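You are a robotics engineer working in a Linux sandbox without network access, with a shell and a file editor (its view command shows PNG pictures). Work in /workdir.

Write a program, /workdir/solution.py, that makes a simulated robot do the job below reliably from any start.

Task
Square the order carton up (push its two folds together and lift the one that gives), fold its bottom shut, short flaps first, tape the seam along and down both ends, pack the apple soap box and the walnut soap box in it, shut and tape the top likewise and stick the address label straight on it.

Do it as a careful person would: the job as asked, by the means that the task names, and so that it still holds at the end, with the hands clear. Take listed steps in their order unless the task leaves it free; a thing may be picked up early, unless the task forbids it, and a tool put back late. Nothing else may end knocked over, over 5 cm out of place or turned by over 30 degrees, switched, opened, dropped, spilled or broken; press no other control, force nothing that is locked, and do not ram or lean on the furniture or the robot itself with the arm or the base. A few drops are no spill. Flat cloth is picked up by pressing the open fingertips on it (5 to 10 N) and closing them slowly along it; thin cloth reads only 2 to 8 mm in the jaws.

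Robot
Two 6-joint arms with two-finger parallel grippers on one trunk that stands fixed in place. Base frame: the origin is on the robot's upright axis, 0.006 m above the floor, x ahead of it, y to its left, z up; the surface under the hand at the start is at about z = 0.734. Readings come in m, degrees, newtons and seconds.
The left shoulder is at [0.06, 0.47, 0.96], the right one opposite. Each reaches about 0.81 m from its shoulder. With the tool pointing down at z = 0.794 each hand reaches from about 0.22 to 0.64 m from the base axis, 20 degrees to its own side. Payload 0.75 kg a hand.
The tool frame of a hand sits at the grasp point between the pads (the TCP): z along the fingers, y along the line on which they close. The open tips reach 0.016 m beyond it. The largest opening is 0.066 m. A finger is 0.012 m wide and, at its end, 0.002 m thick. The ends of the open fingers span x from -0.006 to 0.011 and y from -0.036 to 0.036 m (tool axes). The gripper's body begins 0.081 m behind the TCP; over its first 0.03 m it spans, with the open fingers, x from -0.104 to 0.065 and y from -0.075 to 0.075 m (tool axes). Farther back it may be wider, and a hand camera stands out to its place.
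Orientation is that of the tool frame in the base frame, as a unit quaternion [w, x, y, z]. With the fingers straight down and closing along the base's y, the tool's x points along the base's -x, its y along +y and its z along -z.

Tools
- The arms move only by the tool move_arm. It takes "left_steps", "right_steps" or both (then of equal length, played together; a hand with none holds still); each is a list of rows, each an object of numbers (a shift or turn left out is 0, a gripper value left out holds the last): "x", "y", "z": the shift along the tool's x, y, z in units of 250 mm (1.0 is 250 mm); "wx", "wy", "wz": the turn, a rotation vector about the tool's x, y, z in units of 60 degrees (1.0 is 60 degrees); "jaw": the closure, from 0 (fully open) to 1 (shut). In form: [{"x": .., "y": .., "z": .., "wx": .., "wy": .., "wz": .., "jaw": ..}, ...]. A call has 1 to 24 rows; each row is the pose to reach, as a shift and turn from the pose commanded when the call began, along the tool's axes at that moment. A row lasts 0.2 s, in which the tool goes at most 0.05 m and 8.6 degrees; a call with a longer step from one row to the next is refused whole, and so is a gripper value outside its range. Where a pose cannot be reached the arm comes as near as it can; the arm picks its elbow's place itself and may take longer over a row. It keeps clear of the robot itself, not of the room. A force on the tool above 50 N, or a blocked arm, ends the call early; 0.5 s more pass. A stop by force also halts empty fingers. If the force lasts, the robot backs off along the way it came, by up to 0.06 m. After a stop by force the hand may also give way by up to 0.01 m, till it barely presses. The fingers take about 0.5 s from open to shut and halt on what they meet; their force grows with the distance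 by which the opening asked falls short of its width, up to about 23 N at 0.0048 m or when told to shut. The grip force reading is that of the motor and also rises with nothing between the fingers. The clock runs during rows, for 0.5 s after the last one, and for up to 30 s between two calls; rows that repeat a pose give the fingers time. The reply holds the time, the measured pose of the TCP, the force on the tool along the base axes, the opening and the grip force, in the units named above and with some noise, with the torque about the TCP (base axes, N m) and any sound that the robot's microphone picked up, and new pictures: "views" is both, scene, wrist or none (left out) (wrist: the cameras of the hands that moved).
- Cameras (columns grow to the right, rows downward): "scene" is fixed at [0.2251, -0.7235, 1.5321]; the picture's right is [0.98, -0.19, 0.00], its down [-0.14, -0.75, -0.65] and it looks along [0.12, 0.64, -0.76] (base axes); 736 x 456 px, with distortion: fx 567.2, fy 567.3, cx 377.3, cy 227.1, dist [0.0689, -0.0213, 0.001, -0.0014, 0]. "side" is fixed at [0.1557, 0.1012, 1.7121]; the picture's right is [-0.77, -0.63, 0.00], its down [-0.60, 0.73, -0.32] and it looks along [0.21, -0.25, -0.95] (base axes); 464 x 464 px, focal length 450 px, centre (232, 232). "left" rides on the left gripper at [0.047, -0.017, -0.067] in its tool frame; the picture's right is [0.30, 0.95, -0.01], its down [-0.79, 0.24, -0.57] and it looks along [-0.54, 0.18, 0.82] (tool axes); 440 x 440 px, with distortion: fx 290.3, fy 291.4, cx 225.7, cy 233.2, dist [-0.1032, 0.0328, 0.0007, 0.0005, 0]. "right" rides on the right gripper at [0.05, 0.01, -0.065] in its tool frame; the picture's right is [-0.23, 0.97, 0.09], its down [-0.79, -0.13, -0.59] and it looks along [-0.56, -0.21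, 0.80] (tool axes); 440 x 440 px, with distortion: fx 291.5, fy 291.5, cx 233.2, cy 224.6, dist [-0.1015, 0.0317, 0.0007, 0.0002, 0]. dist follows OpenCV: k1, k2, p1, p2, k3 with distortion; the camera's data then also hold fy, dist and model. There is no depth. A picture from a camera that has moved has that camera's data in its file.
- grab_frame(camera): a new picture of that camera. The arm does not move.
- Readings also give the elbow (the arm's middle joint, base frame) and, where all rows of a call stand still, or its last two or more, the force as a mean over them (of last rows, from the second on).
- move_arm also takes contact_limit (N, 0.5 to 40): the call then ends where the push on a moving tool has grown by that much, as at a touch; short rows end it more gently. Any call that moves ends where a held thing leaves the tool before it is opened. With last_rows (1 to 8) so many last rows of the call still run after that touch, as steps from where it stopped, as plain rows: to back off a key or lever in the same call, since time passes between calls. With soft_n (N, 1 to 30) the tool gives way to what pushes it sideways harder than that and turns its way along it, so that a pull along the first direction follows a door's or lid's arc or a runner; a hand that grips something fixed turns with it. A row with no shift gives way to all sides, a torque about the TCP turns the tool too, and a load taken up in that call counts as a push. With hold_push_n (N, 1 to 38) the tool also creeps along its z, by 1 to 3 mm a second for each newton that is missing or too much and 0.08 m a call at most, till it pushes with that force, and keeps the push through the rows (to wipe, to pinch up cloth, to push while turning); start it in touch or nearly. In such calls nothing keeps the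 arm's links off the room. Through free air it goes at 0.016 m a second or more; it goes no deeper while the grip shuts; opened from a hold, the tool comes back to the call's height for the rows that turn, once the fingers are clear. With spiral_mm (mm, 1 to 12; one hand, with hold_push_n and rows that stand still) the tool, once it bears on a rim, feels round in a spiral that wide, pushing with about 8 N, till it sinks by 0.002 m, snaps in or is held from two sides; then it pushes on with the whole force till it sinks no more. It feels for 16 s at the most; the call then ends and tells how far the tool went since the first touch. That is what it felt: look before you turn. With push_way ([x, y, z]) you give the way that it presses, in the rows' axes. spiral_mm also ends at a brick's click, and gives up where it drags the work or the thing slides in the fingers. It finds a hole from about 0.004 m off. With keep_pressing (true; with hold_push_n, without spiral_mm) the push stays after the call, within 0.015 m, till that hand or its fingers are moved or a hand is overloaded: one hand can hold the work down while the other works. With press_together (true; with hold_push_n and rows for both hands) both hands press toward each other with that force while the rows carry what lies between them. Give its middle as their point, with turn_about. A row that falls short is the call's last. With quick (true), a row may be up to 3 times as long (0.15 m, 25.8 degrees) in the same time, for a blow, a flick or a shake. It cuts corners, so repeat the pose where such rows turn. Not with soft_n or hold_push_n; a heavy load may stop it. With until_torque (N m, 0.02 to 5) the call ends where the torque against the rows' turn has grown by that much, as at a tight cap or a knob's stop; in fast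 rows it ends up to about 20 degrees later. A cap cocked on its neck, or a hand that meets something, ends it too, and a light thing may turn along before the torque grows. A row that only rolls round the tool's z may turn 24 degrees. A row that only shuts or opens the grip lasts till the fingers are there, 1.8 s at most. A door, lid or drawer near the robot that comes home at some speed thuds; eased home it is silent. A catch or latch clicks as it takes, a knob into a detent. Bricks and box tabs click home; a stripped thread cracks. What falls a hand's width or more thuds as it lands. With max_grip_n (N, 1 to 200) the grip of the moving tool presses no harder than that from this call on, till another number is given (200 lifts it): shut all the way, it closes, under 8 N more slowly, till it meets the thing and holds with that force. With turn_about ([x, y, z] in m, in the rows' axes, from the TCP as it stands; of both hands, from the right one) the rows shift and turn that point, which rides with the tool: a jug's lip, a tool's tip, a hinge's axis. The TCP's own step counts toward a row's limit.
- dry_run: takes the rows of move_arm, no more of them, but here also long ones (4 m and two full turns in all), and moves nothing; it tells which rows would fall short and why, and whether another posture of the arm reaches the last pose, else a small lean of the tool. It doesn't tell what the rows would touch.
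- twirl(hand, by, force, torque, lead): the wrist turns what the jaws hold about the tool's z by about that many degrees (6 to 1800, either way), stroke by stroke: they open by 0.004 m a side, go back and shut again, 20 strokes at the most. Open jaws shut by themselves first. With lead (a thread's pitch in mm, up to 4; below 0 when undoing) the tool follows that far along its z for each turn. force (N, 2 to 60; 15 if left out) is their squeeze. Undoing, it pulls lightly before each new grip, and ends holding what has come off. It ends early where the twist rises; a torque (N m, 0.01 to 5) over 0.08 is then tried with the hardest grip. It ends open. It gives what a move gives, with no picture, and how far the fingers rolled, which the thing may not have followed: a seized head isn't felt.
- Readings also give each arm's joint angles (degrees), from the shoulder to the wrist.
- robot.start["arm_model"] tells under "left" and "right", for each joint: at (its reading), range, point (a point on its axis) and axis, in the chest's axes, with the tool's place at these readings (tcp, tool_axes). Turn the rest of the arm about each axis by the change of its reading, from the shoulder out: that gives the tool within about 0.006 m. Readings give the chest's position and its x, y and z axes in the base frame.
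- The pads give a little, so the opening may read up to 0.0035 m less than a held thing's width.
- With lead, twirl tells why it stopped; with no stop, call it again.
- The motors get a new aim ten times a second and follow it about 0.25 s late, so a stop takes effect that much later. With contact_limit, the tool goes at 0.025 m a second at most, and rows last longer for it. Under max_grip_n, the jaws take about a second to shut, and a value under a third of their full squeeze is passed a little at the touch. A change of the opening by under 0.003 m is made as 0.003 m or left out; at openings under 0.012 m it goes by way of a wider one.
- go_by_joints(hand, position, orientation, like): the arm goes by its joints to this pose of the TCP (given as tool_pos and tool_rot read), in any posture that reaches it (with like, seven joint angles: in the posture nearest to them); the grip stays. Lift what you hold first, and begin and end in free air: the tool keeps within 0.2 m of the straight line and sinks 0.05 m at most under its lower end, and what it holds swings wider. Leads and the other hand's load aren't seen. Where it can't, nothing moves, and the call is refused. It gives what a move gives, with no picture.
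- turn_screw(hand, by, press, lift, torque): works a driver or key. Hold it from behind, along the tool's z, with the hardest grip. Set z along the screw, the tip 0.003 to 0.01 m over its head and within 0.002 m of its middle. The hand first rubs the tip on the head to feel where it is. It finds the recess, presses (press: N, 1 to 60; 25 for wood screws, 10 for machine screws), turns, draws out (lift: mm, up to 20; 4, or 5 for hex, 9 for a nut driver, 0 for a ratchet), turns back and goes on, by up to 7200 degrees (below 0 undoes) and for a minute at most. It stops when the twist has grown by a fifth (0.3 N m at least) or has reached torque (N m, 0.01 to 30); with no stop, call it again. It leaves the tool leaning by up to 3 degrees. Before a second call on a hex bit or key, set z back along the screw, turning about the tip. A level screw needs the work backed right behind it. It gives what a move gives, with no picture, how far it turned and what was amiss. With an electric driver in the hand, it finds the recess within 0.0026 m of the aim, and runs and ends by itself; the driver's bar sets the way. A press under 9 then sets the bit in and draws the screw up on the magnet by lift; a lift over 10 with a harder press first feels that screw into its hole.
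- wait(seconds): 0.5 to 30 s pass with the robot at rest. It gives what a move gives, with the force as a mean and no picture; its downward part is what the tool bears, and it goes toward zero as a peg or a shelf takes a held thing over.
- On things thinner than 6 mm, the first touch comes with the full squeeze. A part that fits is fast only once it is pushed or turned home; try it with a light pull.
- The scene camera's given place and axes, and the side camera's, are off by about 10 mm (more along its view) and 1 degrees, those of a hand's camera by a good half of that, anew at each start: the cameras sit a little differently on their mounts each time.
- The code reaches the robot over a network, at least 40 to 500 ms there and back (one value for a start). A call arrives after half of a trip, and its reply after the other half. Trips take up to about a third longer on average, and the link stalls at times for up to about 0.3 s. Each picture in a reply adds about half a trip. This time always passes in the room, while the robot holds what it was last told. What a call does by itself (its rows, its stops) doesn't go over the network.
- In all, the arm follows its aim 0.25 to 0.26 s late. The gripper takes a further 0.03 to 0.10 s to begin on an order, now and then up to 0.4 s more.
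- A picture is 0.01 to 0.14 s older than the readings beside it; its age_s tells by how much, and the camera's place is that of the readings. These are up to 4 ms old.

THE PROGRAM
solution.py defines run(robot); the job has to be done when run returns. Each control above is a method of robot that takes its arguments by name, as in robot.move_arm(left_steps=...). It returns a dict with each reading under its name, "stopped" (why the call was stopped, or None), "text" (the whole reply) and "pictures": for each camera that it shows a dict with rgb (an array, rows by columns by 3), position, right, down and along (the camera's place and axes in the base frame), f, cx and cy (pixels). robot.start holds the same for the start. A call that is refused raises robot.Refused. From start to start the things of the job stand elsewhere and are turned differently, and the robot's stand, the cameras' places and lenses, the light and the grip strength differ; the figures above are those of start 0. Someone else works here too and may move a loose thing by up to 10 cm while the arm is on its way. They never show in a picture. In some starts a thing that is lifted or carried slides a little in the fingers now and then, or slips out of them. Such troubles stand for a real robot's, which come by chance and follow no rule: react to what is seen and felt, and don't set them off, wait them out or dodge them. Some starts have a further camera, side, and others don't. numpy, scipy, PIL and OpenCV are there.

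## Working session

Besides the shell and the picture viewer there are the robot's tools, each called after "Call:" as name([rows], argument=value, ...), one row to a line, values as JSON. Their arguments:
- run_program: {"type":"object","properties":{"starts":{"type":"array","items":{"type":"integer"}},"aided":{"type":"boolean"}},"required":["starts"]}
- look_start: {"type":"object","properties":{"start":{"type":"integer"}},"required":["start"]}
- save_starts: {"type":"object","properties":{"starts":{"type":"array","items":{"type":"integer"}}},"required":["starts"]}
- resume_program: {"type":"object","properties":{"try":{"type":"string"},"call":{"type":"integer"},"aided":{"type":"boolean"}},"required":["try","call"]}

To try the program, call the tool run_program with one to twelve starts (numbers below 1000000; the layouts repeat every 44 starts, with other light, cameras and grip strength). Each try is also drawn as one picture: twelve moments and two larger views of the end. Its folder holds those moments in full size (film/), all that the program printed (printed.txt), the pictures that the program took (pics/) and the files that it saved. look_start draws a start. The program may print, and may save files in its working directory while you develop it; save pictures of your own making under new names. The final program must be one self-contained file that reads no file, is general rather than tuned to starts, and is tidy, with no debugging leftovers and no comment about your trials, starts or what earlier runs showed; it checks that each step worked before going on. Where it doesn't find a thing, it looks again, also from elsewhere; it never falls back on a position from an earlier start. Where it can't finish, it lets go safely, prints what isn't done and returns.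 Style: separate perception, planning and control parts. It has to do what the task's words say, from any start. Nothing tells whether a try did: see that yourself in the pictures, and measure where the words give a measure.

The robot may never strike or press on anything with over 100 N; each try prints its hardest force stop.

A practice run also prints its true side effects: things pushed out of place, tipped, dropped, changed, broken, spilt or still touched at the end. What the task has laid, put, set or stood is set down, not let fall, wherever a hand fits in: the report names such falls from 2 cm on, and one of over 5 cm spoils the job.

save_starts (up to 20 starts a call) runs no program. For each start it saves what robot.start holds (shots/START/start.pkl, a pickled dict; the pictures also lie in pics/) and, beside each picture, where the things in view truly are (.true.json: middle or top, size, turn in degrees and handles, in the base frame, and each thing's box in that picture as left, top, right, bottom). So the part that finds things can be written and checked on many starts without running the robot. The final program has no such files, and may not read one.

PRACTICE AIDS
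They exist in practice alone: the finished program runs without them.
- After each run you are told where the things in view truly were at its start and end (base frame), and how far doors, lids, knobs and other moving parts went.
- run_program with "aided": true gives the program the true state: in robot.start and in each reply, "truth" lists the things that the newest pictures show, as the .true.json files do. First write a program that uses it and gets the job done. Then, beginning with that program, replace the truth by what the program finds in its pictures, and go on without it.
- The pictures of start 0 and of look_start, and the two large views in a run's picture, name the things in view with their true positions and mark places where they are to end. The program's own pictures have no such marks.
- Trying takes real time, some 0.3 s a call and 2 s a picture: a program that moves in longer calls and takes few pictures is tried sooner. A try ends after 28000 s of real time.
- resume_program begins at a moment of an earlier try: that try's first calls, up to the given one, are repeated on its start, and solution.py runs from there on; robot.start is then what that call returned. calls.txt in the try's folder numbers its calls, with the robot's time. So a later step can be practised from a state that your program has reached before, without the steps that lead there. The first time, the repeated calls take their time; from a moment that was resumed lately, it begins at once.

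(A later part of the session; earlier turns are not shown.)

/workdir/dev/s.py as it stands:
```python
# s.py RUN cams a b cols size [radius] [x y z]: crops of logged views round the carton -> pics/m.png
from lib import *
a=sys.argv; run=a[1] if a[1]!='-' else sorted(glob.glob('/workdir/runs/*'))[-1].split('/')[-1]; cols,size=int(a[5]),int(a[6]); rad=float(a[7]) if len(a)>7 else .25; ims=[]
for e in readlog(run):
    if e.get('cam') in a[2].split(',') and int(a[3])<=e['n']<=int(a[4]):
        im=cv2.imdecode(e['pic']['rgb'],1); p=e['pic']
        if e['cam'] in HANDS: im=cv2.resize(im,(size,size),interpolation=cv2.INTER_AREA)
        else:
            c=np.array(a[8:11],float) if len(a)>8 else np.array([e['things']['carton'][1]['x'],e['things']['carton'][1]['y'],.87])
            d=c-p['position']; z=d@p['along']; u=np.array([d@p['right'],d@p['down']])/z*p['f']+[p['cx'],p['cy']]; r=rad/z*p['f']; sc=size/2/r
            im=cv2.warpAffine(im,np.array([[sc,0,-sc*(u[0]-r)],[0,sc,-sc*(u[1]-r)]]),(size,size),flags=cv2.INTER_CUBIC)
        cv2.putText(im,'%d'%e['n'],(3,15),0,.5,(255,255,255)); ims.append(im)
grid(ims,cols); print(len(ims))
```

```bash
cd /workdir && cat src/70_control.py src/80_job.py src/20_robot.py
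```

```text
# ======================================================================================
# Control
# ======================================================================================

ROW_NAMES, ROW_UNITS = ("x", "y", "z", "wx", "wy", "wz"), np.repeat([0.25, np.pi / 3], 3)


class Slipped(Trouble):
    """What a hand held has left it."""


class Arms:
    """Moves the arms along planned paths, making up for the friction and softness of their joints."""

    def __init__(self, robot, models):
        self.robot, self.reading, self.models = robot, robot.start, models
        self.aim = {hand: self.read_pose(hand) for hand in HANDS}  # the pose last commanded
        self.goal = {hand: self.joints(hand) for hand in HANDS}  # the posture that it should bring about
        self.gap = dict.fromkeys(HANDS, OPEN)
        self.force = dict.fromkeys(HANDS, np.zeros(3))
        self.load = dict.fromkeys(HANDS, Boxes())  # what is carried, in the tool's frame, from its heavy middle to its working end
        self.weight = dict.fromkeys(HANDS, 0.0)
        self.sense = dict.fromkeys(HANDS, np.zeros(6))  # which way each joint last moved
        self.trim = dict.fromkeys(HANDS, np.zeros((2, 6)))  # the lag beyond the model's, for either sense
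        self.heard = ""

    def read_pose(self, hand):
        return pose(self.reading[hand + "_tool_pos"], Rotation.from_quat(np.roll(self.reading[hand + "_tool_rot"], -1)).as_matrix())

    def joints(self, hand):
        return np.radians(np.delete(self.reading[hand + "_joint angles"], 2))

    def opening(self, hand):
        return self.reading[hand + "_finger_gap"]

    def give(self, hand, q, force):
        """How far the joints give when the hand bears its load and pushes with this force."""
        if not len(self.load[hand].half):
            return self.models[hand].give(q, force)
        middle, end = self.load[hand].T[[0, -1], :3, 3]
        return self.models[hand].give(q, self.weight[hand] * UP, middle) + self.models[hand].give(q, force, end)

    def posture(self, hand):
        """The joint readings, less what the joints give unseen under load."""
        return self.joints(hand) - FLEX * self.give(hand, self.joints(hand), self.force[hand])

    def pose(self, hand):
        """Where the tool truly is."""
        return self.models[hand].forward(self.posture(hand))

    def target(self, hand):
        """Where the tool is meant to be."""
        return self.models[hand].forward(self.goal[hand])

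    def spread(self):
        """How much farther apart the hands are than they are meant to be."""
        return np.subtract(*(np.linalg.norm((T("left") - T("right"))[:3, 3]) for T in (self.pose, self.target)))

    def boxes(self, hand):
        return self.models[hand].boxes(self.joints(hand), self.opening(hand), load=self.load[hand])

    def free(self, hand):
        return not len(self.load[hand].half) and not self.force[hand].any()

    def restate(self, hand):
        """Command the aim outright, so that the rows that follow count from a known pose."""
        T = self.aim[hand]
        try:
            self.reading = self.robot.go_by_joints(hand=hand, position=T[:3, 3].tolist(), like=list(self.reading[hand + "_joint angles"]),
                                                   orientation=np.roll(Rotation.from_matrix(T[:3, :3]).as_quat(), 1).tolist())
        except self.robot.Refused:
            pass

    def command(self, hand, q, force, sense):
        """The pose to command so that the arm takes the posture q while the fingertips push with the force."""
        model = self.models[hand]
        trim = (self.trim[hand] * (1 + np.outer([-1, 1], sense))).sum(0) / 2
        q = np.clip(q + (1 + FLEX) * self.give(hand, q, force) - model.lag(q, sense) - trim, *(LIMITS + [0.01, -0.01]).T)
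        return Arm(hand).forward(np.maximum(q, [-9, -9, 0.36, -9, -9, -9]))

    def follow(self, tracks, **options):
        """Play a track of (posture, opening, force) for each of the given hands."""
        hands, rows = list(tracks), []
        last = [(self.aim[hand], self.goal[hand], self.sense[hand]) for hand in hands]
        for states in zip(*tracks.values()):
            senses = [np.clip(sense + (q - goal) / 0.003, -1, 1) for (q, _, _), (_, goal, sense) in zip(states, last)]
            aims = np.array([self.command(hand, q, force, sense) for hand, (q, _, force), sense in zip(hands, states, senses)])
            rows.append((aims, states, senses))
            last = [(aim, q, sense) for aim, (q, _, _), sense in zip(aims, states, senses)]
        while rows:
            before = [np.array([self.aim[hand] for hand in hands])] + [row[0] for row in rows]
            rows = [(aims, *row[1:]) for start, row in zip(before, rows) for aims in steps(start, row[0], 0.049, 8.5)]
            rows = rows[self.send(hands, rows[:24], **options):]

    def send(self, hands, rows, **call):
        """One call of move_arm; gives how many of the rows were played."""
        for k, hand in enumerate(hands):
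            moves = twist(inverse(self.aim[hand]) @ np.array([aims[k] for aims, _, _ in rows])) / ROW_UNITS
            call[hand + "_steps"] = [dict(zip(ROW_NAMES, move), jaw=float(np.clip(1 - states[k][1] / OPEN, 0, 1)))
                                     for move, (_, states, _) in zip(moves.tolist(), rows)]
        self.reading = self.robot.move_arm(**call)
        self.heard += str(self.reading.get("heard"))
        stopped, where = self.reading["stopped"], re.search(r"stopped in row (\d+)", self.reading["text"])
        played = min(max(int(where.group(1)), 1), len(rows)) if stopped and where else len(rows)
        for hand, aim, state, sense in zip(hands, *rows[played - 1]):
            self.aim[hand], self.sense[hand] = self.read_pose(hand) if stopped else aim, sense
            self.goal[hand], self.gap[hand], self.force[hand] = state
        if stopped and ("left the tool" not in stopped or any(len(self.load[hand].half) for hand in hands)):
            for hand in hands:
                self.goal[hand], self.force[hand] = self.joints(hand), np.zeros(3)
            raise (Slipped if "left the tool" in stopped else Trouble)(stopped)
        return played - bool(stopped)

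    def travel(self, hand, path, gap, speed=1.0):
        """Go along a path in joint space, starting and ending softly."""
        T = Arm(hand).forward(path)
        work = np.maximum(effort(T[:-1], T[1:], 0.044, 7.7), np.degrees(abs(np.diff(path, axis=0))).max(1) / 12) / speed
        count = int(work.sum()) + 3
        pace = np.minimum(np.minimum(np.arange(count) + 1, count - np.arange(count)), 3)
        marks = np.cumsum(pace) / pace.sum() * work.sum()
        rows = np.transpose([np.interp(marks, np.r_[0, np.cumsum(work)], joint) for joint in path.T])
        self.trim[hand] = self.trim[hand] * (count < 5)
        self.follow({hand: [(q, gap if 2 * k >= count - 3 else self.gap[hand], np.zeros(3)) for k, q in enumerate(rows)]})

    def play(self, motion, *phases, back=False):
        """Play a motion, or some phases of it, from where the hands are."""
        tracks = {hand: [] for hand in motion.hands}
        T, force, gap = (np.array([now(hand) for hand in motion.hands]) for now in (self.target, self.force.get, self.gap.get))
        for key in motion.keys[::-1 if back else 1]:
            if key.phase in phases or not phases:
                way = steps(T, key.T, key.step, key.turn, key.rows)
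                for part, poses in zip(np.arange(1, len(way) + 1) / len(way), way):
                    for hand, at, push, opening in zip(motion.hands, poses, force + part * (key.force - force), gap + part * (key.gap - gap)):
                        model = self.models[hand]
                        q = model.backward(at, (self.goal[hand] + model.offsets)[4] < 0)
                        if headroom(q) < -3:
                            raise Trouble(f"the {hand} arm doesn't reach")
                        tracks[hand].append((q, opening, push))
                T, force, gap = key.T, key.force, key.gap
        self.follow(tracks)

    def here(self, hands, **how):
        """A motion that begins where the hands are."""
        hands = (hands,) if isinstance(hands, str) else hands
        return Motion(hands, *([now(hand) for hand in hands] for now in (self.target, self.gap.get)), force=[self.force[hand] for hand in hands], **how)

    def true_up(self, hands, tolerance=0.0012):
        """In free air: correct the command till the joints read as they should."""
        for _ in range(3):
            astray = [hand for hand in hands if effort(self.pose(hand), self.target(hand), tolerance, 1) > 1]
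            for hand in astray:
                off, sense = self.posture(hand) - self.goal[hand], self.sense[hand]
                self.trim[hand] = self.trim[hand] + off * np.clip(1 + 0.6 * np.outer([-1, 1], sense), 0, 1)
                self.sense[hand] = np.where(abs(off) > 0.002, -np.sign(off), sense)
            if astray:
                self.follow({hand: [(self.goal[hand], self.gap[hand], self.force[hand])] for hand in astray})

    def start(self, motion):
        """From close by, come exactly to where a motion begins."""
        self.play(Motion(motion.hands, motion.keys[0].T, motion.keys[0].gap))
        self.true_up(motion.hands)

    def grip(self, hand, force=200):
        """Shut the fingers; gives the opening at which they halt."""
        self.follow({hand: [(self.goal[hand], 0.0, self.force[hand])] * 6}, max_grip_n=force)
        return self.opening(hand)

    def carry(self, hand, load, weight):
        self.load[hand], self.weight[hand] = load, weight

    def release(self, hand, gap=OPEN):
        self.load[hand] = Boxes()
        self.follow({hand: [(self.goal[hand], gap, self.force[hand])] * 3}, max_grip_n=200)

    def wait(self, seconds):
        self.reading = self.robot.wait(seconds=seconds)


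# ======================================================================================
# The job
# ======================================================================================

TABLE_GUESS = 0.737
SEARCHES = {  # where on the table to search: the thing at the middle of that area, its half size, turns and step
    "carton": (LyingCarton(0.39, -0.13, -90, TABLE_GUESS), (0.22, 0.3), (42, 3.5), 0.012),
    "leaflet": (Leaflet(0.75, -0.15, -90, TABLE_GUESS), (0.2, 0.4), (40, 4), 0.012),
    "feeder": (Feeder(0.5, 0.15, -90, TABLE_GUESS), (0.27, 0.4), (64, 8), 0.009),
    "gun": (Gun(0.46, -0.55, 10, TABLE_GUESS), (0.22, 0.22), (77, 7), 0.009),
    **{name: (Soap(0.45, 0.1, 0, TABLE_GUESS).changed(tint=tint), (0.3, 0.45), (84, 12), 0.007) for name, tint in Soap.tints.items()}}


class Worker:
    """Looking and reaching, as all steps of the job use them."""

    def __init__(self, robot):
        self.robot, self.things, self.views = robot, {}, []
        self.calibration = Calibration(robot.start["pictures"])
        self.fixed = [name for name in self.calibration.cameras if name not in HANDS]
        self.arms = Arms(robot, self.calibration.arms)
        self.planner = Planner(self.arms, self.things)
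        self.mounts = {hand: inverse(self.arms.read_pose(hand)) @ self.view(hand, robot.start).given for hand in HANDS}

    def view(self, camera, reply=None, margin=0.008):
        picture = (reply or self.robot.grab_frame(camera=camera))["pictures"][camera]
        joints, gaps = ({hand: read(hand) for hand in HANDS} for read in (self.arms.joints, self.arms.opening))
        return self.calibration.prepare(View(camera, picture, joints, gaps), margin)

    def look(self, *hands, margin=0.008):
        return [self.view(camera, margin=margin) for camera in (*self.fixed, *hands)]

    def go(self, hand, q, gap=None):
        gap = self.arms.gap[hand] if gap is None else gap
        if abs(q - self.arms.goal[hand]).max() > 0.002 or gap != self.arms.gap[hand]:
            path = self.planner.route(hand, q, max(gap, self.arms.gap[hand]))
            self.arms.travel(hand, path, gap, 0.6 if len(self.arms.load[hand].half) else 1.0)

    def approach(self, motion):
        """Bring the hands to where a motion begins, the one whose place is free first."""
        moves = list(zip(motion.hands, (q[0] for q in motion.q), motion.keys[0].gap))
        moves.sort(key=lambda move: -self.arms.models[move[0]].boxes(*move[1:]).clearance(self.arms.boxes(OTHER[move[0]])))
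        for move in moves:
            self.go(*move)

    def park(self, *hands):
        for hand in hands:
            q = np.radians([-25 if hand == "right" else 0, -62, 150, 0, 55, 0])
            if abs(q - self.arms.goal[hand]).max() > 0.01:
                self.go(hand, q)
                self.arms.restate(hand)

    def look_at(self, hand, target, distances=(0.25, 0.4), slant=0.4, way=-UP):
        poses = self.planner.viewpoints(hand, self.mounts[hand], target, distances, slant, 250, way)
        self.approach(self.planner.choose("look there", poses, margin=0.03))
        return self.view(hand)

    def search(self, name, views):
        thing, half, turns, step = SEARCHES[name]
        table = self.things["carton"].table if self.things else TABLE_GUESS
        return locate(turned(thing.changed(table=table), *turns), views, half, step, 5)

    def track(self, name, *hands, **expected):
        """Find a thing where it is expected, else round about, else from other places. Gives it as it is now."""
        thing = self.things[name] = self.things[name].changed(**expected)
        views = self.look(*hands)
        for attempt in range(5):
            found = follow(thing, views, wide=attempt > 0)
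            CMP(name, found, views)  #D
            if convincing(found, views):
                self.things[name], self.views = found, views
                return found
            if attempt:
                free = [hand for hand in HANDS if self.arms.free(hand)]
                if not free:
                    break
                hand = min(free, key=lambda hand: np.linalg.norm(Arm(hand).shoulder - thing.place))
                self.park(*set(free) - {hand})
                views = [self.look_at(hand, thing.solids().corners().mean((0, 1)), (0.3, 0.45))] + self.look()
        raise Trouble(f"the {name} is not to be seen")

    def reach(self, purpose, name, make, without=None, **choices):
        """Choose a motion on a thing and go to its start. Look again from there, and follow the thing if it has moved."""
        for _ in range(4):
            before = self.things[name]
            motion = self.planner.choose(purpose, self.planner.options(name, before, make, **choices), [name] if without is None else without)
            D(purpose, {k: v for k, v in motion.choice.items() if np.isscalar(v) or k == 'styles'}, motion.cost)  #D
            self.approach(motion)
            if apart(before, self.track(name, *filter(self.arms.free, motion.hands))) < 0.01:
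                motion = next(alternatives(make, self.things[name], **{key: [value] for key, value in motion.choice.items()}))
                self.arms.start(motion)
                return motion
        raise Trouble(f"the {name} doesn't stay where it is")

    def calibration_views(self, hand, carton, count=7):
        """Pictures of the flat carton from postures that differ as much as they can."""
        postures = np.zeros((0, 6))
        for farthest, slant in ((0.45, 0.6), (0.55, 0.8), (0.62, 0.9), (0.7, 0.9)):
            if len(postures) < 30:
                poses = self.planner.viewpoints(hand, self.mounts[hand], carton.middle[:3, 3], (farthest - 0.17, farthest), slant, 400)
                q = np.reshape([motion.q[0][0] for motion in self.planner.feasible(poses, margin=0.05)], (-1, 6))
                postures = np.vstack([postures, q[(headroom(q) > 10) & (abs(q[:, 3]) < 1.7) & (abs(q[:, 4]) > 0.25)]])
        chosen = [postures[0]]
        for _ in range(count):
            chosen.append(postures[np.linalg.norm((postures[:, None] - chosen) * [2, 2, 2, 1, 1.5, 0.6], axis=2).min(1).argmax()])
        views = []
        for q in sorted(chosen[1:], key=lambda q: q[5]):
            self.go(hand, q)
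            views.append(self.view(hand, margin=0.025))
        self.park(hand)
        return views

    def calibrate(self):
        """Find the errors of the arms' and cameras' readings, and the table's height, from the flat carton."""
        first = self.search("carton", [self.view(self.fixed[0], self.robot.start, 0.025)])
        self.things.update(carton=first, unexplored=Unexplored(0, 0, 0, TABLE_GUESS))
        for hand in HANDS:
            self.arms.restate(hand)
        self.park(*HANDS)
        for _ in range(3):
            views = self.look(margin=0.025)
            finds = [refine(first, views[:1])] + [self.search("carton", [view]) for view in views]
            carton = max(finds, key=lambda find: max(evidence(find, [view]) for view in views) * resemblance(find, views))
            for hand in HANDS:
                views += self.calibration_views(hand, carton)
            carton = self.calibration.rough(carton, views)
            for view in views:
                self.calibration.prepare(view)
            carton, = self.calibration.improve([carton], views, (3, 2, 1.5, 1, 1))
            CMP("carton", carton, views)  #D
            if sum(agreement(carton, [view])[0] < 0.45 for view in views) < 2:
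                self.things["carton"] = carton
                return views
            self.calibration.adopt(0 * self.calibration.x)
        raise Trouble("the flat carton is not to be found")

    def survey(self):
        """Find all the things and the table's edge, and refine the calibration on them."""
        earlier = self.calibrate()
        views, missing, table = self.look(), list(SEARCHES)[1:], self.things["carton"].table
        for scatter in (0, 0.1, 0.1):
            for hand, spots in (("left", ((0.42, 0.28), (0.42, 0.05))), ("right", ((0.46, -0.53),))):
                spots = self.planner.random.uniform(-scatter, scatter, 2) + spots
                views += [self.look_at(hand, np.array([x, y, table]), (0.4, 0.48), 0.25) for x, y in spots]
                self.park(hand)
            for name in list(missing):
                thing = self.search(name, views)
                CMP(name, thing, views)  #D
                if convincing(thing, views):
                    self.things[name] = thing
                    missing.remove(name)
            if not missing:
                break
        if set(missing) - {"leaflet"}:
            raise Trouble("not to be found: " + ", ".join(missing))
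        del self.things["unexplored"]
        things = self.calibration.improve(list(self.things.values()), earlier + views, (3, 2, 1.5, 1))
        self.things.update(zip(list(self.things), things))
        self.planner.table_edge = table_edge(things, earlier + views)
        D("edge", self.planner.table_edge[:2, [0, 3]].ravel())  #D


# ======================================================================================
# The robot's model
# ======================================================================================

HANDS = ("left", "right")
OTHER = {"left": "right", "right": "left"}
LIMITS = np.radians([[-175, 175], [-104, 70], [2, 178], [-175, 175], [-105, 126], [-175, 175]])
STIFFNESS = np.array([68.0, 220, 200, 30, 50, 6])  # N m / rad
FLEX = 0.15  # the joints give by so much more than their readings show
UPPER_ARM, FOREARM, HAND_LENGTH = np.array([0.06, 0, 0.3]), 0.3, 0.2
TIP = 0.0145  # how far the fingertips reach beyond the TCP
OPEN = 0.066

LINK_BOXES = (Boxes.spanning((-0.02, 0.02, -0.045, 0.045, 0.08, 0.31), (0, 0.085, -0.055, 0.055, 0.275, 0.325)),
              Boxes.spanning((-0.022, 0.022, -0.05, 0.05, -0.02, 0.07), (-0.022, 0.022, -0.022, 0.022, 0.07, 0.2)),
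              Boxes.spanning((-0.038, 0.02, -0.032, 0.032, -0.1, 0.018)),
              Boxes.spanning((-0.038, 0.02, -0.026, 0.026, 0, 0.07)))
HAND_BOXES = Boxes.spanning((-0.037, 0.017, -0.018, 0.018, -0.145, -0.1),  # motor
                            (-0.017, 0.024, -0.075, 0.075, -0.107, -0.081),  # rail
                            (-0.114, -0.062, -0.022, 0.022, -0.145, -0.1),  # block on the back
                            (-0.07, -0.03, -0.015, 0.015, -0.143, -0.12),  # its bracket
                            (0.024, 0.065, -0.028, 0.028, -0.09, -0.055))  # camera
FINGER_BOXES = Boxes.spanning((-0.03, 0.03, 0.01, 0.036, -0.081, -0.04), (-0.023, 0.023, 0.006, 0.025, -0.04, -0.022),
                              (-0.016, 0.016, 0.003, 0.016, -0.022, -0.004), (-0.009, 0.009, 0, 0.006, -0.004, TIP))
STAND = Boxes.spanning((-0.3, 0.195, -0.58, 0.58, 0.795, 0.835), (-0.3, -0.17, -0.05, 0.05, 0.83, 1.7),
                       (-0.05, 0.125, 0.405, 0.535, 0.83, 0.96), (-0.05, 0.125, -0.535, -0.405, 0.83, 0.96))


def finger_boxes(gap, tips=True):
    finger = FINGER_BOXES[:4 if tips else 2].at(pose(np.multiply.outer(gap, Y / 2)))
    return finger + finger.at(np.diag([-1.0, -1, 1, 1]))


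def finger_wedges(gap):
    """The corners of a snug hull round each finger, in the tool's frame."""
    return np.array([[(x * wide + 0.0015, s * (gap / 2 + y), z) for wide, ys, z in
                      ((0.0055, (-0.002, 0.005), TIP + 0.003), (0.036, (0.005, 0.04), -0.055)) for x in (-1, 1) for y in ys]
                     for s in (-1, 1)])


class Arm:
    """Kinematics of one arm in terms of its joint readings, corrected by what calibration has found."""

    def __init__(self, hand):
        self.hand, self.sign = hand, 1 if hand == "right" else -1
        self.shoulder = np.array([0.06, -0.47 * self.sign, 0.96])
        self.base, self.offsets = pose(self.shoulder), np.zeros(6)

    def links(self, q):
        """Frames of upper arm, forearm, rolled forearm, wrist and tool for joint readings q (..., 6)."""
        q = q + self.offsets
        waist = spin(2, self.sign * q[..., 0])
        upper, fore = waist @ spin(1, q[..., 1]), waist @ spin(1, q[..., 1] + q[..., 2])
        elbow = upper @ UPPER_ARM
        wrist = elbow + FOREARM * fore[..., 2]
        rolled = fore @ spin(2, self.sign * q[..., 3])
        bent = rolled @ spin(1, q[..., 4])
        tool = bent @ spin(2, self.sign * q[..., 5])
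        places = np.stack([0 * elbow, elbow, wrist, wrist, wrist + HAND_LENGTH * tool[..., 2]], -2)
        return self.base @ pose(places, np.stack([upper, fore, rolled, bent, tool], -3))

    def forward(self, q):
        return self.links(q)[..., 4, :, :]

    def backward(self, T, flipped=False):
        """Joint readings for tool poses T (..., 4, 4), with the wrist bent one way or the other; NaN out of reach."""
        T = inverse(self.base) @ T
        s, g, R = self.sign, -1 if flipped else 1, T[..., :3, :3]
        d = T[..., :3, 3] - HAND_LENGTH * R[..., 2]
        waist, out, upper = np.arctan2(d[..., 1], d[..., 0]), np.hypot(d[..., 0], d[..., 1]), np.linalg.norm(UPPER_ARM)
        c = (out ** 2 + d[..., 2] ** 2 - upper ** 2 - FOREARM ** 2) / (2 * upper * FOREARM)
        elbow = np.arccos(np.where(abs(c) <= 1, c, np.nan))
        slope = np.arctan2(out, d[..., 2]) - np.arctan2(FOREARM * np.sin(elbow), upper + FOREARM * c)
        shoulder = slope - np.arctan2(UPPER_ARM[0], UPPER_ARM[2])
        M = np.swapaxes(spin(2, waist) @ spin(1, slope + elbow), -1, -2) @ R
        wrist = (s * np.arctan2(g * M[..., 1, 2], g * M[..., 0, 2]), g * np.arccos(np.clip(M[..., 2, 2], -1, 1)),
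                 s * np.arctan2(g * M[..., 2, 1], -g * M[..., 2, 0]))
        return np.stack([s * waist, shoulder, slope + elbow - shoulder, *wrist], -1) - self.offsets

    def give(self, q, force, at=(0, 0, TIP)):
        """How far the soft joints give under a force (base axes) on a point of the tool."""
        F = self.links(q)
        point = F[..., 4, :3, :] @ [*at, 1]
        directions = np.stack([np.broadcast_to(self.sign * UP, point.shape), F[..., 0, :3, 1], F[..., 0, :3, 1],
                               self.sign * F[..., 1, :3, 2], F[..., 2, :3, 1], self.sign * F[..., 4, :3, 2]], -2)
        levers = point[..., None, :] - F[..., :3, 3][..., [0, 0, 1, 2, 2, 2], :]
        return (np.cross(levers, np.asarray(force, float)[..., None, :]) * directions).sum(-1) / STIFFNESS

    def lag(self, q, sense):
        """How far the joints come to rest from their command, when they last moved in this sense (-1 to 1)."""
        out = (self.links(q)[[1, 2, 4], :3, 3] - self.shoulder) @ heading(self.sign * np.degrees(q[0]))
        shoulder, elbow = out @ [8.4, 9.3, 3.5], out @ [-12.8, 9.3, 3.5]  # moments of the arm's weight
        friction = np.array([0.15, 0.25 + 0.07 * abs(shoulder), 0.2 + 0.08 * abs(elbow), 0.4, 0.3, 0.3])
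        return np.radians([0, 0.16 * shoulder, 0.085 * elbow, 0, 0, 0] - sense * friction)

    def boxes(self, q, gap, tips=True, load=Boxes()):
        """The arm as boxes; load is what it carries, in the tool's frame."""
        F = self.links(q)
        boxes = (HAND_BOXES + finger_boxes(gap, tips) + load).at(F[..., 4, :, :])
        for i, link in enumerate(LINK_BOXES):
            boxes = boxes + link.at(F[..., i, :, :])
        return boxes
```

```bash
cd /workdir && cat src/40_things.py; cat dev/mock.py dev/mock_more.py; cat build.sh
```

```text
# ======================================================================================
# Perception: models of the things
# ======================================================================================

class Thing:
    """A thing on the table: x, y and yaw tell where, table how high the table is."""

    local_outline, local_solids, tint, cost = None, None, None, 0.0

    def __init__(self, x, y, yaw, table):
        self.x, self.y, self.yaw, self.table = x, y, yaw, table

    def changed(self, **values):
        other = copy.copy(self)
        vars(other).update(values)
        return other

    @property
    def place(self):
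        return np.array([self.x, self.y, self.table])

    @property
    def T(self):
        return pose(self.place, spin(2, np.radians(self.yaw)))

    def moved(self, by, turn=0.0):
        return self.changed(x=self.x + by[0], y=self.y + by[1], yaw=self.yaw + turn)

    def outline(self):
        return self.local_outline.at(self.T)

    def solids(self):
        return self.local_solids.at(self.T)

    def patches(self):
        """Points at which the thing shows its tint."""
        solids = self.solids()
        return np.concatenate([Boxes(solids.T, solids.half * part).corners() for part in (0.85, 0.65)]).reshape(-1, 3)


LENGTH, WIDTH, HEIGHT, FLAP, CARD = 0.22, 0.15, 0.101, 0.075, 0.004
SHORT, LONG = (1, 3), (0, 2)
HINGES = np.array([HEIGHT / 2, HEIGHT / 2 - CARD] * 2)
WALLS = np.array([LENGTH, WIDTH] * 2)
PANELS = np.array([(w / 2, CARD / 2, h) for w, h in zip(WALLS, HINGES)] + [(w / 2 - 0.003, CARD / 2, FLAP / 2) for w in WALLS] * 2)


class Carton(Thing):
    """The carton, standing. Its own x runs along the seam and its z up.

    Walls 0 to 3 face -y, +x, +y and -x. corner is the angle between walls (90 when square), flap0 to flap3 tell how
    far the upper flaps are folded in, and below how far the lower ones are (0, or 90 when shut).
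    """

    tint = (-0.36, -0.08), (-0.62, -0.16), (3.9, 9)
    edges = [Outline.box(half, 0.0105) for half in PANELS]
    local_outline = Outline.joined(edges)
    panel_of = np.repeat(np.arange(12), [len(e.points) for e in edges])
    corner, below, flap0, flap1, flap2, flap3, taped = 90.0, 0.0, 0.0, 0.0, 0.0, 0.0, False

    def folded(self, flaps=SHORT + LONG, angle=90.0):
        return self.changed(**{f"flap{k}": angle for k in flaps})

    @property
    def flaps(self):
        return np.array([self.flap0, self.flap1, self.flap2, self.flap3])

    @property
    def middle(self):
        """The frame in the middle of the four walls."""
        return self.T @ pose((HEIGHT / 2 + (CARD / 2 if self.below else FLAP)) * UP)

    def walls(self):
        """Frames in the middle of the walls, with y inward."""
        side, turned = WIDTH / 2 * heading(self.corner), np.radians([0, self.corner, 180, 180 + self.corner])
        return self.middle @ pose([-side, LENGTH / 2 * X, side, -LENGTH / 2 * X], spin(2, turned)) @ pose(-CARD / 2 * Y)

    def hinges(self):
        """Frames in the middle of the upper flaps' creases, with x along them and y inward."""
        return self.walls() @ pose(np.outer(HINGES, UP))

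    def solids(self):
        walls = self.walls()
        upper = walls @ pose(np.outer(HINGES, UP), spin(0, -np.radians(self.flaps))) @ pose(FLAP / 2 * UP)
        lower = walls @ pose(np.outer(-HINGES, UP), spin(0, np.radians(self.below))) @ pose(-FLAP / 2 * UP)
        return Boxes(np.concatenate([walls, upper, lower]), PANELS)

    def outline(self):
        """The panels' edges; where one panel runs on flat into the next, the edge faces nowhere."""
        T, local = self.solids().T[self.panel_of], self.local_outline
        R = np.swapaxes(T[:, :3, :3], 1, 2)
        rim, wall, level = local.faces.sum(1), self.panel_of % 4, self.panel_of // 4
        bend = np.where((level == 1) & (rim[:, 2] == 1) & self.taped, 0, 90.0)
        bend = np.where(rim[:, 2] == np.choose(level, [1, -1, 9]), abs(self.flaps[wall]), bend)
        bend = np.where(rim[:, 2] == np.choose(level, [-1, 9, 1]), self.below, bend)
        bend = np.where((level == 0) & (rim[:, 0] == (-1) ** wall), self.corner, bend)
        return Outline((local.points[:, None] @ R)[:, 0] + T[:, :3, 3], (local.along[:, None] @ R)[:, 0],
                       local.faces @ R * (bend > 20)[:, None, None])


class LyingCarton(Carton):
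    """The carton lying on wall 0, flat or opened up. x and y tell where that wall's middle is, and yaw points to the
    fold that lifts. Its "upper" flaps are the bottom's."""

    corner = 2.0

    @property
    def middle(self):
        return self.T @ pose(CARD * UP, spin(0, np.pi / 2)) @ pose(WIDTH / 2 * heading(self.corner))


class Unexplored(Thing):
    """The space that things may fill, as long as they have not been found."""

    local_solids = Boxes.spanning((0.2, 1, -1, 1, 0, 0.09), (0.6, 1, -0.7, 0.4, 0, 0.29))


class Soap(Thing):
    """A soap box; size is its extent along its own x and y and upward."""

    tints = {"apple": ((-0.07, 0.35), (-1.0, -0.3), (3.9, 9)), "walnut": ((-0.42, -0.14), (0.17, 0.6), (3.5, 9))}
    size = (0.08, 0.054, 0.03)

    def solids(self):
        return Boxes((self.T @ pose(self.size[2] / 2 * UP))[None], np.array([self.size]) / 2)

    def outline(self):
        box = self.solids()
        return Outline.box(box.half[0], 0.005).at(box.T[0])


class Feeder(Thing):
    """The label feeder; the label sticks out along its -y."""

    tint = (-0.16, 0.12), (-0.12, 0.16), (0, 9)
    top, label_front = 0.0755, -0.083
    local_solids = Boxes.spanning((-0.0595, 0.0595, -0.049, 0.058, 0, 0.073), (-0.038, 0.038, -0.083, -0.049, 0.0735, 0.075))
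    local_outline = Outline.joined([Outline.box(local_solids.half[0], 0.007).at(local_solids.T[0]), Outline.polygon(
        [(-0.038, -0.083, 0.0755), (0.038, -0.083, 0.0755), (0.038, 0.031, 0.0755), (-0.038, 0.031, 0.0755)], 0.006)])

    def patches(self):
        """On its grey top and the white label."""
        return apply(self.T, [(x, y, self.top) for x in spread(0.05, 0.025) for y in spread(0.04, 0.02)])


class Label(Thing):
    """The address label. table is the height of its middle, and it slopes down along its y."""

    tint = (-0.14, 0.1), (-0.15, 0.12), (4.9, 9)
    length, slope = 0.114, 0.0
    local_solids = Boxes.spanning((-0.038, 0.038, -0.057, 0.057, -0.001, -0.0002))
    local_outline = Outline.polygon([(-0.038, -0.057, 0), (0.038, -0.057, 0), (0.038, 0.057, 0), (-0.038, 0.057, 0)], 0.004)

    @property
    def T(self):
        return super().T @ pose(R=rotation(X, -self.slope))


class Leaflet(Thing):
    """The instruction sheet, which leans back along its y."""

    tint = (-0.12, 0.1), (-0.15, 0.12), (4.9, 9)
    sheet = pose((0, -0.0965, 0), spin(0, np.radians(62.5)))
    local_solids = Boxes.spanning((-0.21, 0.21, 0, 0.297, -0.004, 0)).at(sheet)
    local_outline = Outline.polygon([(-0.21, 0, 0), (0.21, 0, 0), (0.21, 0.297, 0), (-0.21, 0.297, 0)], 0.012).at(sheet)


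class Gun(Thing):
    """The tape gun, lying on its side plate. Its x runs from the handle's end to the roller."""

    tint = (-3, -0.7), (-0.9, 0.3), (0, 9)
    roll, roller = np.array([(0.0393, 0.0104, 0.029), (0.141, -0.049, 0.029)])
    handle = Boxes.spanning((-0.152, -0.022, -0.0285, -0.0061, 0.015, 0.041))
    local_solids = (Boxes(pose(roll - 0.003 * UP, spin(2, np.radians([0, 60, 120]))), np.array([(0.047, 0.027, 0.025)] * 3))
                    + handle + Boxes.spanning((0.11, 0.152, -0.06, -0.022, 0, 0.053)))
    local_outline = Outline.joined([Outline.circle(roll + 0.0235 * UP, 0.0535, 40), Outline.circle(roll + 0.0245 * UP, 0.0371, 36),
                                    Outline.circle(roll + 0.028 * UP, 0.0138, 10), Outline.circle(roller + 0.027 * UP, 0.0125, 10),
                                    Outline.box(handle.half[0], 0.006).at(handle.T[0])])

    def patches(self):
        """On the red handle and the red hub."""
        return Outline.joined([Outline.line((-0.145, -0.0175, 0.035), (-0.05, -0.0175, 0.035), 8),
                               Outline.circle(self.roll + 0.025 * UP, 0.022, 8)]).at(self.T).points


class HeldGun(Gun):
    """The tape gun in the hand. The tool holds its handle at x, y above the side plate, leaning back by yaw."""

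    tool = np.eye(4)

    def __init__(self, yaw):
        self.x, self.y, self.yaw = -0.038, 0.029, yaw

    @property
    def grip(self):
        return pose((self.x, -0.0173, self.y), axes(leaning(-X, self.yaw), -Y))

    @property
    def T(self):
        return self.tool @ inverse(self.grip)
from mockbot import *
from multiprocessing import Pool
import traceback,lib
LL=pickle.load(open('/workdir/dev/layouts.pkl','rb'))
class MJob(Job):
    def look(s,*h,**k): return []
    def view(s,c,*a,**k): return Job.view(s,c,*a,**k) if a else None
    def track(s,name,*h,**e): s.things[name]=s.things[name].changed(**e); return s.things[name]
    def survey(s):
        for n in SEARCHES: s.things[n]=SEARCHES[n][0].changed(**dict(zip(('x','y','yaw','table'),LL[s.s][n])))
        s.planner.table_edge=pose((min(t.solids().corners()[...,0].min() for t in s.things.values())-.01,0,0)); s.park(*HANDS)
exec(open('/workdir/dev/mock_more.py').read())
def one(a):
    s,first,last=a; L=[]; t0=time.time(); lib.D=lambda *x:L.append(' '.join(str(list(y.values()) if isinstance(y,dict) else np.round(y,2) if isinstance(y,(float,list,np.ndarray)) else y) for y in x))
    if first:
        try: j=pickle.load(open(f'/tmp/mock_{s}_{first}.pkl','rb'))
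        except FileNotFoundError: return f'{s} no state'
    else: j=MJob(Bot(s)); j.s=s
    try:
        for k,(w,step) in list(enumerate(j.steps()))[first:last]:
            import os
            if os.path.exists(f'/tmp/mock_{s}_{k+1}.pkl'): os.remove(f'/tmp/mock_{s}_{k+1}.pkl')
            step(); pickle.dump(j,open(f'/tmp/mock_{s}_{k+1}.pkl','wb'))
    except Trouble as e: L.append('TROUBLE %d '%k+str(e)); pickle.dump(j,open(f'/tmp/fail_{s}.pkl','wb'))
    except Exception: L.append(traceback.format_exc())
    if os.environ.get('G'): L=[l for l in L if re.search(os.environ['G']+'|TROUBLE|Trace',l)]
    return f'{s:2d} {j.robot.d["clock"]:.0f}s cpu{time.time()-t0:.0f} '+' | '.join(L).replace("'","").replace('np.float64','')
if __name__=='__main__':
    import os; first,last=map(int,sys.argv[1:3])
    for r in Pool(2).imap(one,[(s,first,last) for s in (list(map(int,sys.argv[3:])) or range(40))]): print(r)
Arms.pose=Arms.target
def _grip(s,hand,force=200):
    s.follow({hand: [(s.goal[hand], 0.0, s.force[hand])] * 6}); return .022 if force==200 and hand=='right' else .053 if force<20 else .001
Arms.grip=_grip
lib.with_flaps_found=lambda c,f,v:c
lib.follow=lambda t,v,wide:t
MJob.measure_gun=lambda s:s.look_at("left", apply(s.held.changed(tool=s.arms.pose("right")).T, Gun.roll), (0.27, 0.34), 0.15, unit(-seam_of(s.things["carton"])[1] - 0.6 * s.held.changed(tool=s.arms.pose("right")).T[:3, 2] - 0.7 * UP))
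MJob.views=[]
lib.STEP=[0]
def _packed(s,name): s.look_at("left", s.things["carton"].place, (0.3, 0.36), 0.04); return True
MJob.packed=_packed
def _ml(s,bend):
    T = s.arms.load["left"].at(s.arms.pose("left")).T[0]; s.look_at("right", T[:3, 3], (0.2, 0.3), 0.15, unit(-T[:3, 2] - UP))
MJob.measure_label=_ml
lib.convincing=lambda *a:True
#!/bin/bash
# build.sh final | build.sh [LAST step count] [RESUME ck path] [experiment file]
cd /workdir
if [ "$1" = final ]; then cat src/*.py | grep -v '#D$' > solution.py; else
cat src/*.py dev/harness.py dev/why.py > solution.py
echo "LAST = ${1:-99}; RESUME = '/workdir/${2}'" >> solution.py
[ -n "$3" ] && cat "$3" >> solution.py
[ -n "$2" ] && python -c "
import pickle,sys
exec(open('/workdir/solution.py').read()); n,k,j=pickle.load(open(RESUME,'rb')); print('resume at call',n,'step',k,'clock',j.arms.reading['clock'])"
fi
python -m py_compile solution.py && wc -l solution.py
```

```bash
cd /workdir && cat dev/g.sh dev/s.sh; cat dev/harness.py; dev/g.sh 069_start24 . 220 | tail -32
```

```text
#!/bin/bash
# g.sh RUN|- [regex] [width] : compact dbg.txt
r=$1; [ "$r" = - ] && d=$(ls -d /workdir/runs/* | tail -1) || d=$(ls -d /workdir/runs/${r}* | tail -1)
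grep -E "${2:-.}" $d/dbg.txt | grep -v '>>  *$' | sed -E "s/'table': [0-9.]+,? ?//; s/'(cost|below|taped)': [-0-9.]+,? ?//g; s/'(x|y|yaw|flap[0-3])': //g; s/np.(float|int)64//g; s/['{},]//g; s/ +/ /g" | cut -c1-${3:-170}
#!/bin/bash
cd /workdir/dev && python s.py "$@"


# ---- dev harness ----
import pickle, sys, types, traceback, time, glob, os
np.set_printoptions(precision=3, suppress=True, linewidth=200)
_m = types.ModuleType('sol'); sys.modules['sol'] = _m
for _k, _v in list(globals().items()):
    if isinstance(_v, type) and _v.__module__ == Worker.__module__ or _k == 'Worker': setattr(_m, _k, _v)
for _v in list(vars(_m).values()):
    if isinstance(_v, type): _v.__module__ = 'sol'
class Proxy:
    def __init__(s, r): s.r = r; s.start = r.start; s.Refused = r.Refused; s.n = 0; s.truth = {}; s.fresh = set(); s.note(r.start); s.job = None; s.log = open('log.pkl', 'wb'); s.nv = 0
    def note(s, r):
        for t in r.get('truth') or []: n = t['name'].replace('order carton ', ''); s.truth[n] = t; s.fresh.add(n)
    def __getattr__(s, name):
        def call(**k):
            s.n += 1; r = getattr(s.r, name)(**k)
            if name != 'grab_frame': s.fresh = set()
            s.note(r); a = s.job.arms
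            if name == 'grab_frame':
                c = k['camera']; pic = dict(r['pictures'][c]); pic['rgb'] = cv2.imencode('.png', pic['rgb'], [cv2.IMWRITE_PNG_COMPRESSION, 1])[1]
                e = dict(n=s.n, cam=c, pic=pic, truth=r.get('truth'), read={k: v for k, v in a.reading.items() if k not in ('pictures', 'text', 'truth')}, force=dict(a.force), things={n: (type(t).__name__, vars(t)) for n, t in s.job.things.items()}, cal=s.job.calibration.x, cams=s.job.calibration.cameras)
            else:
                e = dict(n=s.n, call=name, read={k: v for k, v in r.items() if k not in ('pictures', 'truth')}, hands=[h for h in HANDS if h + '_steps' in k])
                if r.get('stopped') or r.get('heard'): D('!', r.get('stopped') or '', r.get('heard') or '')
            pickle.dump(e, s.log); s.log.flush()
            return r
        return call
_dbg = None
def D(*a):
    _dbg.write('%d %.0fs ' % (PX.n, PX.job.arms.reading['clock']) + ' '.join(str(np.round(x, 3) if isinstance(x, float) else x) for x in a) + '\n'); _dbg.flush()
def TR(tag=''):
    T = PX.truth; S = sorted(PX.fresh)
    D('  >>', tag, ' '.join(''.join(w[0] for w in n.replace('back', 'K').split()) + '=%.0f' % T[n]['now'] for n in S if abs(T[n].get('now', 0)) > 2 and n not in ('back wall', 'right wall')), *[(n[:8], T[n]['centre'], T[n].get('yaw'), T[n].get('tilt')) for n in SHOW if n in S])
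def ST(*hands):
    a = PX.job.arms
    for h in hands or HANDS: D('  ', h[0], a.pose(h)[:3, 3], 'err', ((a.pose(h) - a.target(h))[:3, 3] * 1e3).round(), '%.0fdeg' % effort(a.pose(h), a.target(h), 9, 1), 'F', a.reading[h + '_wrist_force'], 'gap', a.opening(h))
def DRAW(tag, views, *things):
    ims = []
    for v in views:
        im = v.rgb.copy(); im[~v.clear, 2] = im[~v.clear, 2] // 2 + 70; P = np.vstack([t.outline().points[v.sees(t.outline(), t.solids())] for t in things]); u = v.project(P)
        lo, hi = np.clip(u.min(0) - 25, 0, v.size - 60).astype(int), np.clip(u.max(0) + 25, 60, v.size).astype(int); sc = 500 / (hi - lo).max()
        im = cv2.warpAffine(im, np.array([[sc, 0, -sc * lo[0]], [0, sc, -sc * lo[1]]]), (500, 500), flags=cv2.INTER_CUBIC)
        for p in (u - lo) * sc:
            if abs(p).max() < 3000: cv2.circle(im, tuple((p * 8).astype(int)), 7, (0, 255, 0), -1, cv2.LINE_AA, 3)
        cv2.putText(im, '%d %s' % (PX.n, tag), (3, 15), 0, .5, (255, 255, 255)); ims.append(im)
    cv2.imwrite('d%03d_%s.jpg' % (PX.n, tag), np.hstack(ims)[:, :, ::-1])
TRUE = {'carton': 'order carton', 'feeder': 'label feeder', 'gun': 'red tape gun', 'apple': 'apple soap box', 'walnut': 'walnut soap box', 'label': 'address label'}
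def CMP(name, t, views):
    g = PX.truth.get(TRUE.get(name)); o = ''
    if g and (TRUE[name] in PX.fresh or name == 'feeder'):
        C = t.solids().T[[0, 2], :3, 3] if name == 'carton' else [t.place + UP * g['size'][2] / 2]
        o = ('err', min(((c - g['centre']) * 1e3 for c in C), key=np.linalg.norm).round(), '%.1f' % wrap(t.yaw - g['yaw'], 180))
    D('  see', name, {k: round(float(v), 3 if k in 'xytable' else 1) for k, v in vars(t).items() if np.isscalar(v)}, 'agr', [(round(float(a), 2), int(n)) for a, n in (agreement(t, [v]) for v in views)], 'res %.2f' % resemblance(t, views), *o); DRAW(name, views, t)
def CK(tag):
    j = PX.job; keep = j.robot; j.robot = j.arms.robot = None; views = vars(j).pop('views', None)
    pickle.dump((PX.n, STEP[0], j), open('ck_%s.pkl' % tag, 'wb')); j.robot = j.arms.robot = keep; D('CK', tag)
    if views is not None: j.views = views
SHOW = ['order carton']; STEP = [0]
def run(robot):
    global PX, _dbg
    PX = Proxy(robot); _dbg = open('dbg.txt', 'w'); first = 0; t0 = time.process_time()
    if robot.start['clock'] > 0:
        PX.n, first, job = pickle.load(open(RESUME, 'rb')); job.robot = job.arms.robot = PX
        assert abs(job.arms.reading['clock'] - robot.start['clock']) < 40, (job.arms.reading['clock'], robot.start['clock'])
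        if 'left_tool_pos' in robot.start: job.arms.reading = robot.start
    else: job = Job(PX)
    PX.job = job; STEP[0] = first
    try:
        for k, (words, step) in list(enumerate(job.steps()))[first:LAST]:
            STEP[0] = k; D('=====', k, words); step(); STEP[0] = k + 1; CK(str(k + 1))
        if 'experiment' in globals(): experiment(job)
    except Exception as e:
        D(traceback.format_exc()); print('FAILED in step', STEP[0], repr(e)[:150])
    print('clock %.0f calls %d cpu %.0f' % (job.arms.reading['clock'], PX.n, time.process_time() - t0))
def STEPWISE(job, motion, *phases, every=1, cams=('scene',)):
    keys = [k for k in motion.keys if k.phase in phases or not phases]
    for i in range(0, len(keys), every):
        m = copy.copy(motion); m.keys = keys[i:i + every]; job.arms.play(m); ST(*motion.hands); [job.view(c) for c in cams]; TR()
224 373s station [ 0.42 -0.07] 138.0 1.641 -
224 373s station [ 0.445 -0.145] 130.0 1.706 -
224 373s station [ 0.445 -0.145] 138.0 1.708 -
224 373s station [ 0.445 -0.095] 146.0 1.715 -
224 373s station [ 0.37 -0.095] 130.0 1.743 -
224 373s station [ 0.37 -0.095] 146.0 1.765 -
224 373s station [ 0.445 -0.12 ] 122.0 1.766 -
224 373s station [ 0.37 -0.07] 146.0 1.803 -
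224 373s station [ 0.395 -0.07 ] 122.0 1.833 -
224 373s station [ 0.42 -0.07] 130.0 1.847 -
224 373s station [ 0.42 -0.07] 146.0 1.875 -
224 373s station [ 0.445 -0.145] 122.0 1.892 -
224 373s station [ 0.445 -0.145] 146.0 1.945 -
224 373s station [ 0.395 -0.12 ] 122.0 1.996 -
224 373s Traceback (most recent call last):
 File "solution.py" line 2365 in run
 STEP[0] = k; D(===== k words); step(); STEP[0] = k + 1; CK(str(k + 1))
 ~~~~^^
 File "solution.py" line 2198 in shut
 self.fold(LONG)
 ~~~~~~~~~^^^^^^
 File "solution.py" line 2092 in fold
 self.bring(station)
 ~~~~~~~~~~^^^^^^^^^
 File "solution.py" line 2074 in bring
 self.move_carton(station carton PUSHING)
 ~~~~~~~~~~~~~~~~^^^^^^^^^^^^^^^^^^^^^^^^^^
 File "solution.py" line 2058 in move_carton
 goal = station.find(self.planner self.things["carton"] after way)
 File "solution.py" line 1604 in find
 raise Trouble("no place to work on the carton")
sol.Trouble: no place to work on the carton
```

```bash
cd /workdir && dev/g.sh 069_start24 . 230 | grep -v station | head -70 | tail -52; dev/s.sh 069_start24 scene,left,right 208 224 4 380
```

```text
75 150s square the carton up along: 0 lean: 24 swing: 0 roll: 1 until: 60 raised: 0.0 1.194
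81 158s see carton 0.342 -0.16 -89.1 agr [(0.81 193) (0.83 234) (0.57 40) (0.87 41)] res 1.00 err [-4. -2. 1.] -0.1
89 167s l [ 0.339 -0.035 0.755] err [-2. -0. 2.] 0deg F [-4.0 7.0 11.7] gap 0.0
89 167s r [ 0.344 -0.406 0.774] err [-2. -0. -1.] 1deg F [1.5 -0.6 -4.1] gap 0.066
91 175s l [ 0.342 -0.043 0.754] err [ 1. -2. 1.] 0deg F [-3.9 9.3 4.3] gap 0.0
91 175s r [ 0.349 -0.362 0.868] err [ 4. -3. 2.] 1deg F [0.6 -7.1 -0.9] gap 0.066
95 175s >> lw=40 (order ca [0.35 -0.161 0.741] -89.0 0)
95 175s wider 0.001
97 180s l [ 0.341 -0.043 0.754] err [ 0. -2. 0.] 0deg F [-2.8 4.1 3.9] gap 0.0
97 180s r [ 0.346 -0.318 0.902] err [1. 1. 3.] 1deg F [0.3 -2.1 -2.6] gap 0.066
101 180s >> lw=62 (order ca [0.349 -0.161 0.741] -89.0 0)
106 185s see carton 0.346 -0.16 -89.2 corner: 23.7 -2.4 -2.4 1.2 0.3 agr [(0.82 191) (0.8 277) (0.77 17) (0.61 58)] res 0.99 err [-3. -0. 1.] -0.2
106 185s >> lw=24 (order ca [0.349 -0.16 0.74] -89.0 0)
106 185s CK sq0
106 185s square the carton up along: 0 lean: 45 swing: 0 roll: 1 until: 88 1.798
112 190s see carton 0.346 -0.161 -89.3 corner: 23.8 -4.8 0.3 1.7 0.6 agr [(0.78 181) (0.83 259) (0.53 45) (0.64 57)] res 1.00 err [-3. -1. 1.] -0.3
116 196s l [ 0.345 -0.031 0.752] err [1. 0. 2.] 1deg F [-5.9 8.4 10.8] gap 0.0
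116 196s r [ 0.348 -0.392 0.812] err [-0. -1. -0.] 0deg F [1.0 -1.0 2.3] gap 0.066
117 201s l [ 0.343 -0.042 0.751] err [-1. -4. 1.] 0deg F [-1.7 4.6 4.9] gap 0.0
117 201s r [ 0.348 -0.355 0.85 ] err [1. 3. 1.] 0deg F [0.0 -3.5 -4.0] gap 0.066
121 201s >> lw=42 (order ca [0.351 -0.162 0.74] -89.0 0)
121 201s wider -0.007
125 220s l [0.341 0.013 0.899] err [-3. 1. -1.] 0deg F [3.4 -5.4 -4.4] gap 0.0
125 220s r [ 0.354 -0.143 0.869] err [ 9. -7. 5.] 1deg F [-6.0 -8.9 19.6] gap 0.065
129 220s >> lw=135 (order ca [0.36 -0.166 0.74] -90.0 0)
134 225s see carton 0.35 -0.182 -89.7 corner: 90.1 -2.1 3.5 3.3 0.0 agr [(0.76 259) (0.85 189) (0.51 43) (0.67 49)] res 0.83 err [-2. -3. 1.] -0.7
134 225s >> lw=89 (order ca [0.352 -0.179 0.74] -89.0 0)
134 225s CK sq1
134 225s CK 3
134 225s ===== 3 stand it bottom up
134 225s move the carton styles: left: (0 9 -9) right: (0 -9 -9) height: 0.21 turn: 90 1.054
140 237s see carton 0.35 -0.18 -89.4 corner: 89.0 -3.9 1.4 2.8 3.0 agr [(0.74 27) (0.82 208) (0.74 30) (0.67 26)] res 0.71 err [-2. -1. 1.] -0.4
145 245s spread 0.001
146 246s spread 0.001
148 256s spread 0.005
149 258s spread 0.004
154 261s see carton 0.385 -0.051 111.9 corner: 90.4 -1.1 1.7 0.3 -0.1 agr [(0.68 50) (0.7 252) (0.61 29) (0.62 25)] res 0.77 err [-1. -1. -0.] -0.1
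154 261s CK 4
154 261s ===== 4 fold the bottoms short flaps
154 261s fold the flaps styles: left: (-1 20 0 0) right: (1 20 0 0) 2.236
161 274s see carton 0.385 -0.051 111.5 corner: 91.4 -2.5 1.4 0.7 0.6 agr [(0.71 267) (0.72 168) (0.67 95) (0.66 89)] res 0.85 err [-1. -2. -0.] -0.5
170 295s l [0.355 0.029 0.896] err [1. 1. 1.] 1deg F [10.9 -18.3 1.3] gap 0.013
170 295s r [ 0.413 -0.127 0.892] err [-3. 3. -2.] 1deg F [2.5 14.1 7.7] gap 0.014
172 295s >> lbf=156 lw=91 rbf=156 (order ca [0.315 -0.08 0.865] -67.0 90)
177 298s see carton 0.384 -0.051 112.2 corner: 91.0 -3.1 91.0 0.8 90.5 agr [(0.7 271) (0.7 106) (0.47 99) (0.56 92)] res 0.86 err [-1. -1. -0.] -0.8
177 298s flaps [-3.107 92.5 0.838 90. ]
177 298s >> lbf=92 lw=90 rbf=93 (order ca [0.315 -0.081 0.865] -67.0 90)
177 298s CK 5
177 298s ===== 5 shut and tape the bottom
177 298s move the carton styles: left: (180 12 33) right: (330 -12 -33) 2.452
183 313s see carton 0.384 -0.052 112.3 corner: 90.6 -0.9 92.9 -0.3 93.1 agr [(0.7 70) (0.7 214) (0.28 60) (0.55 51)] res 0.77 err [-2. -1. -0.] -0.7
188 320s spread 0.001
6
```

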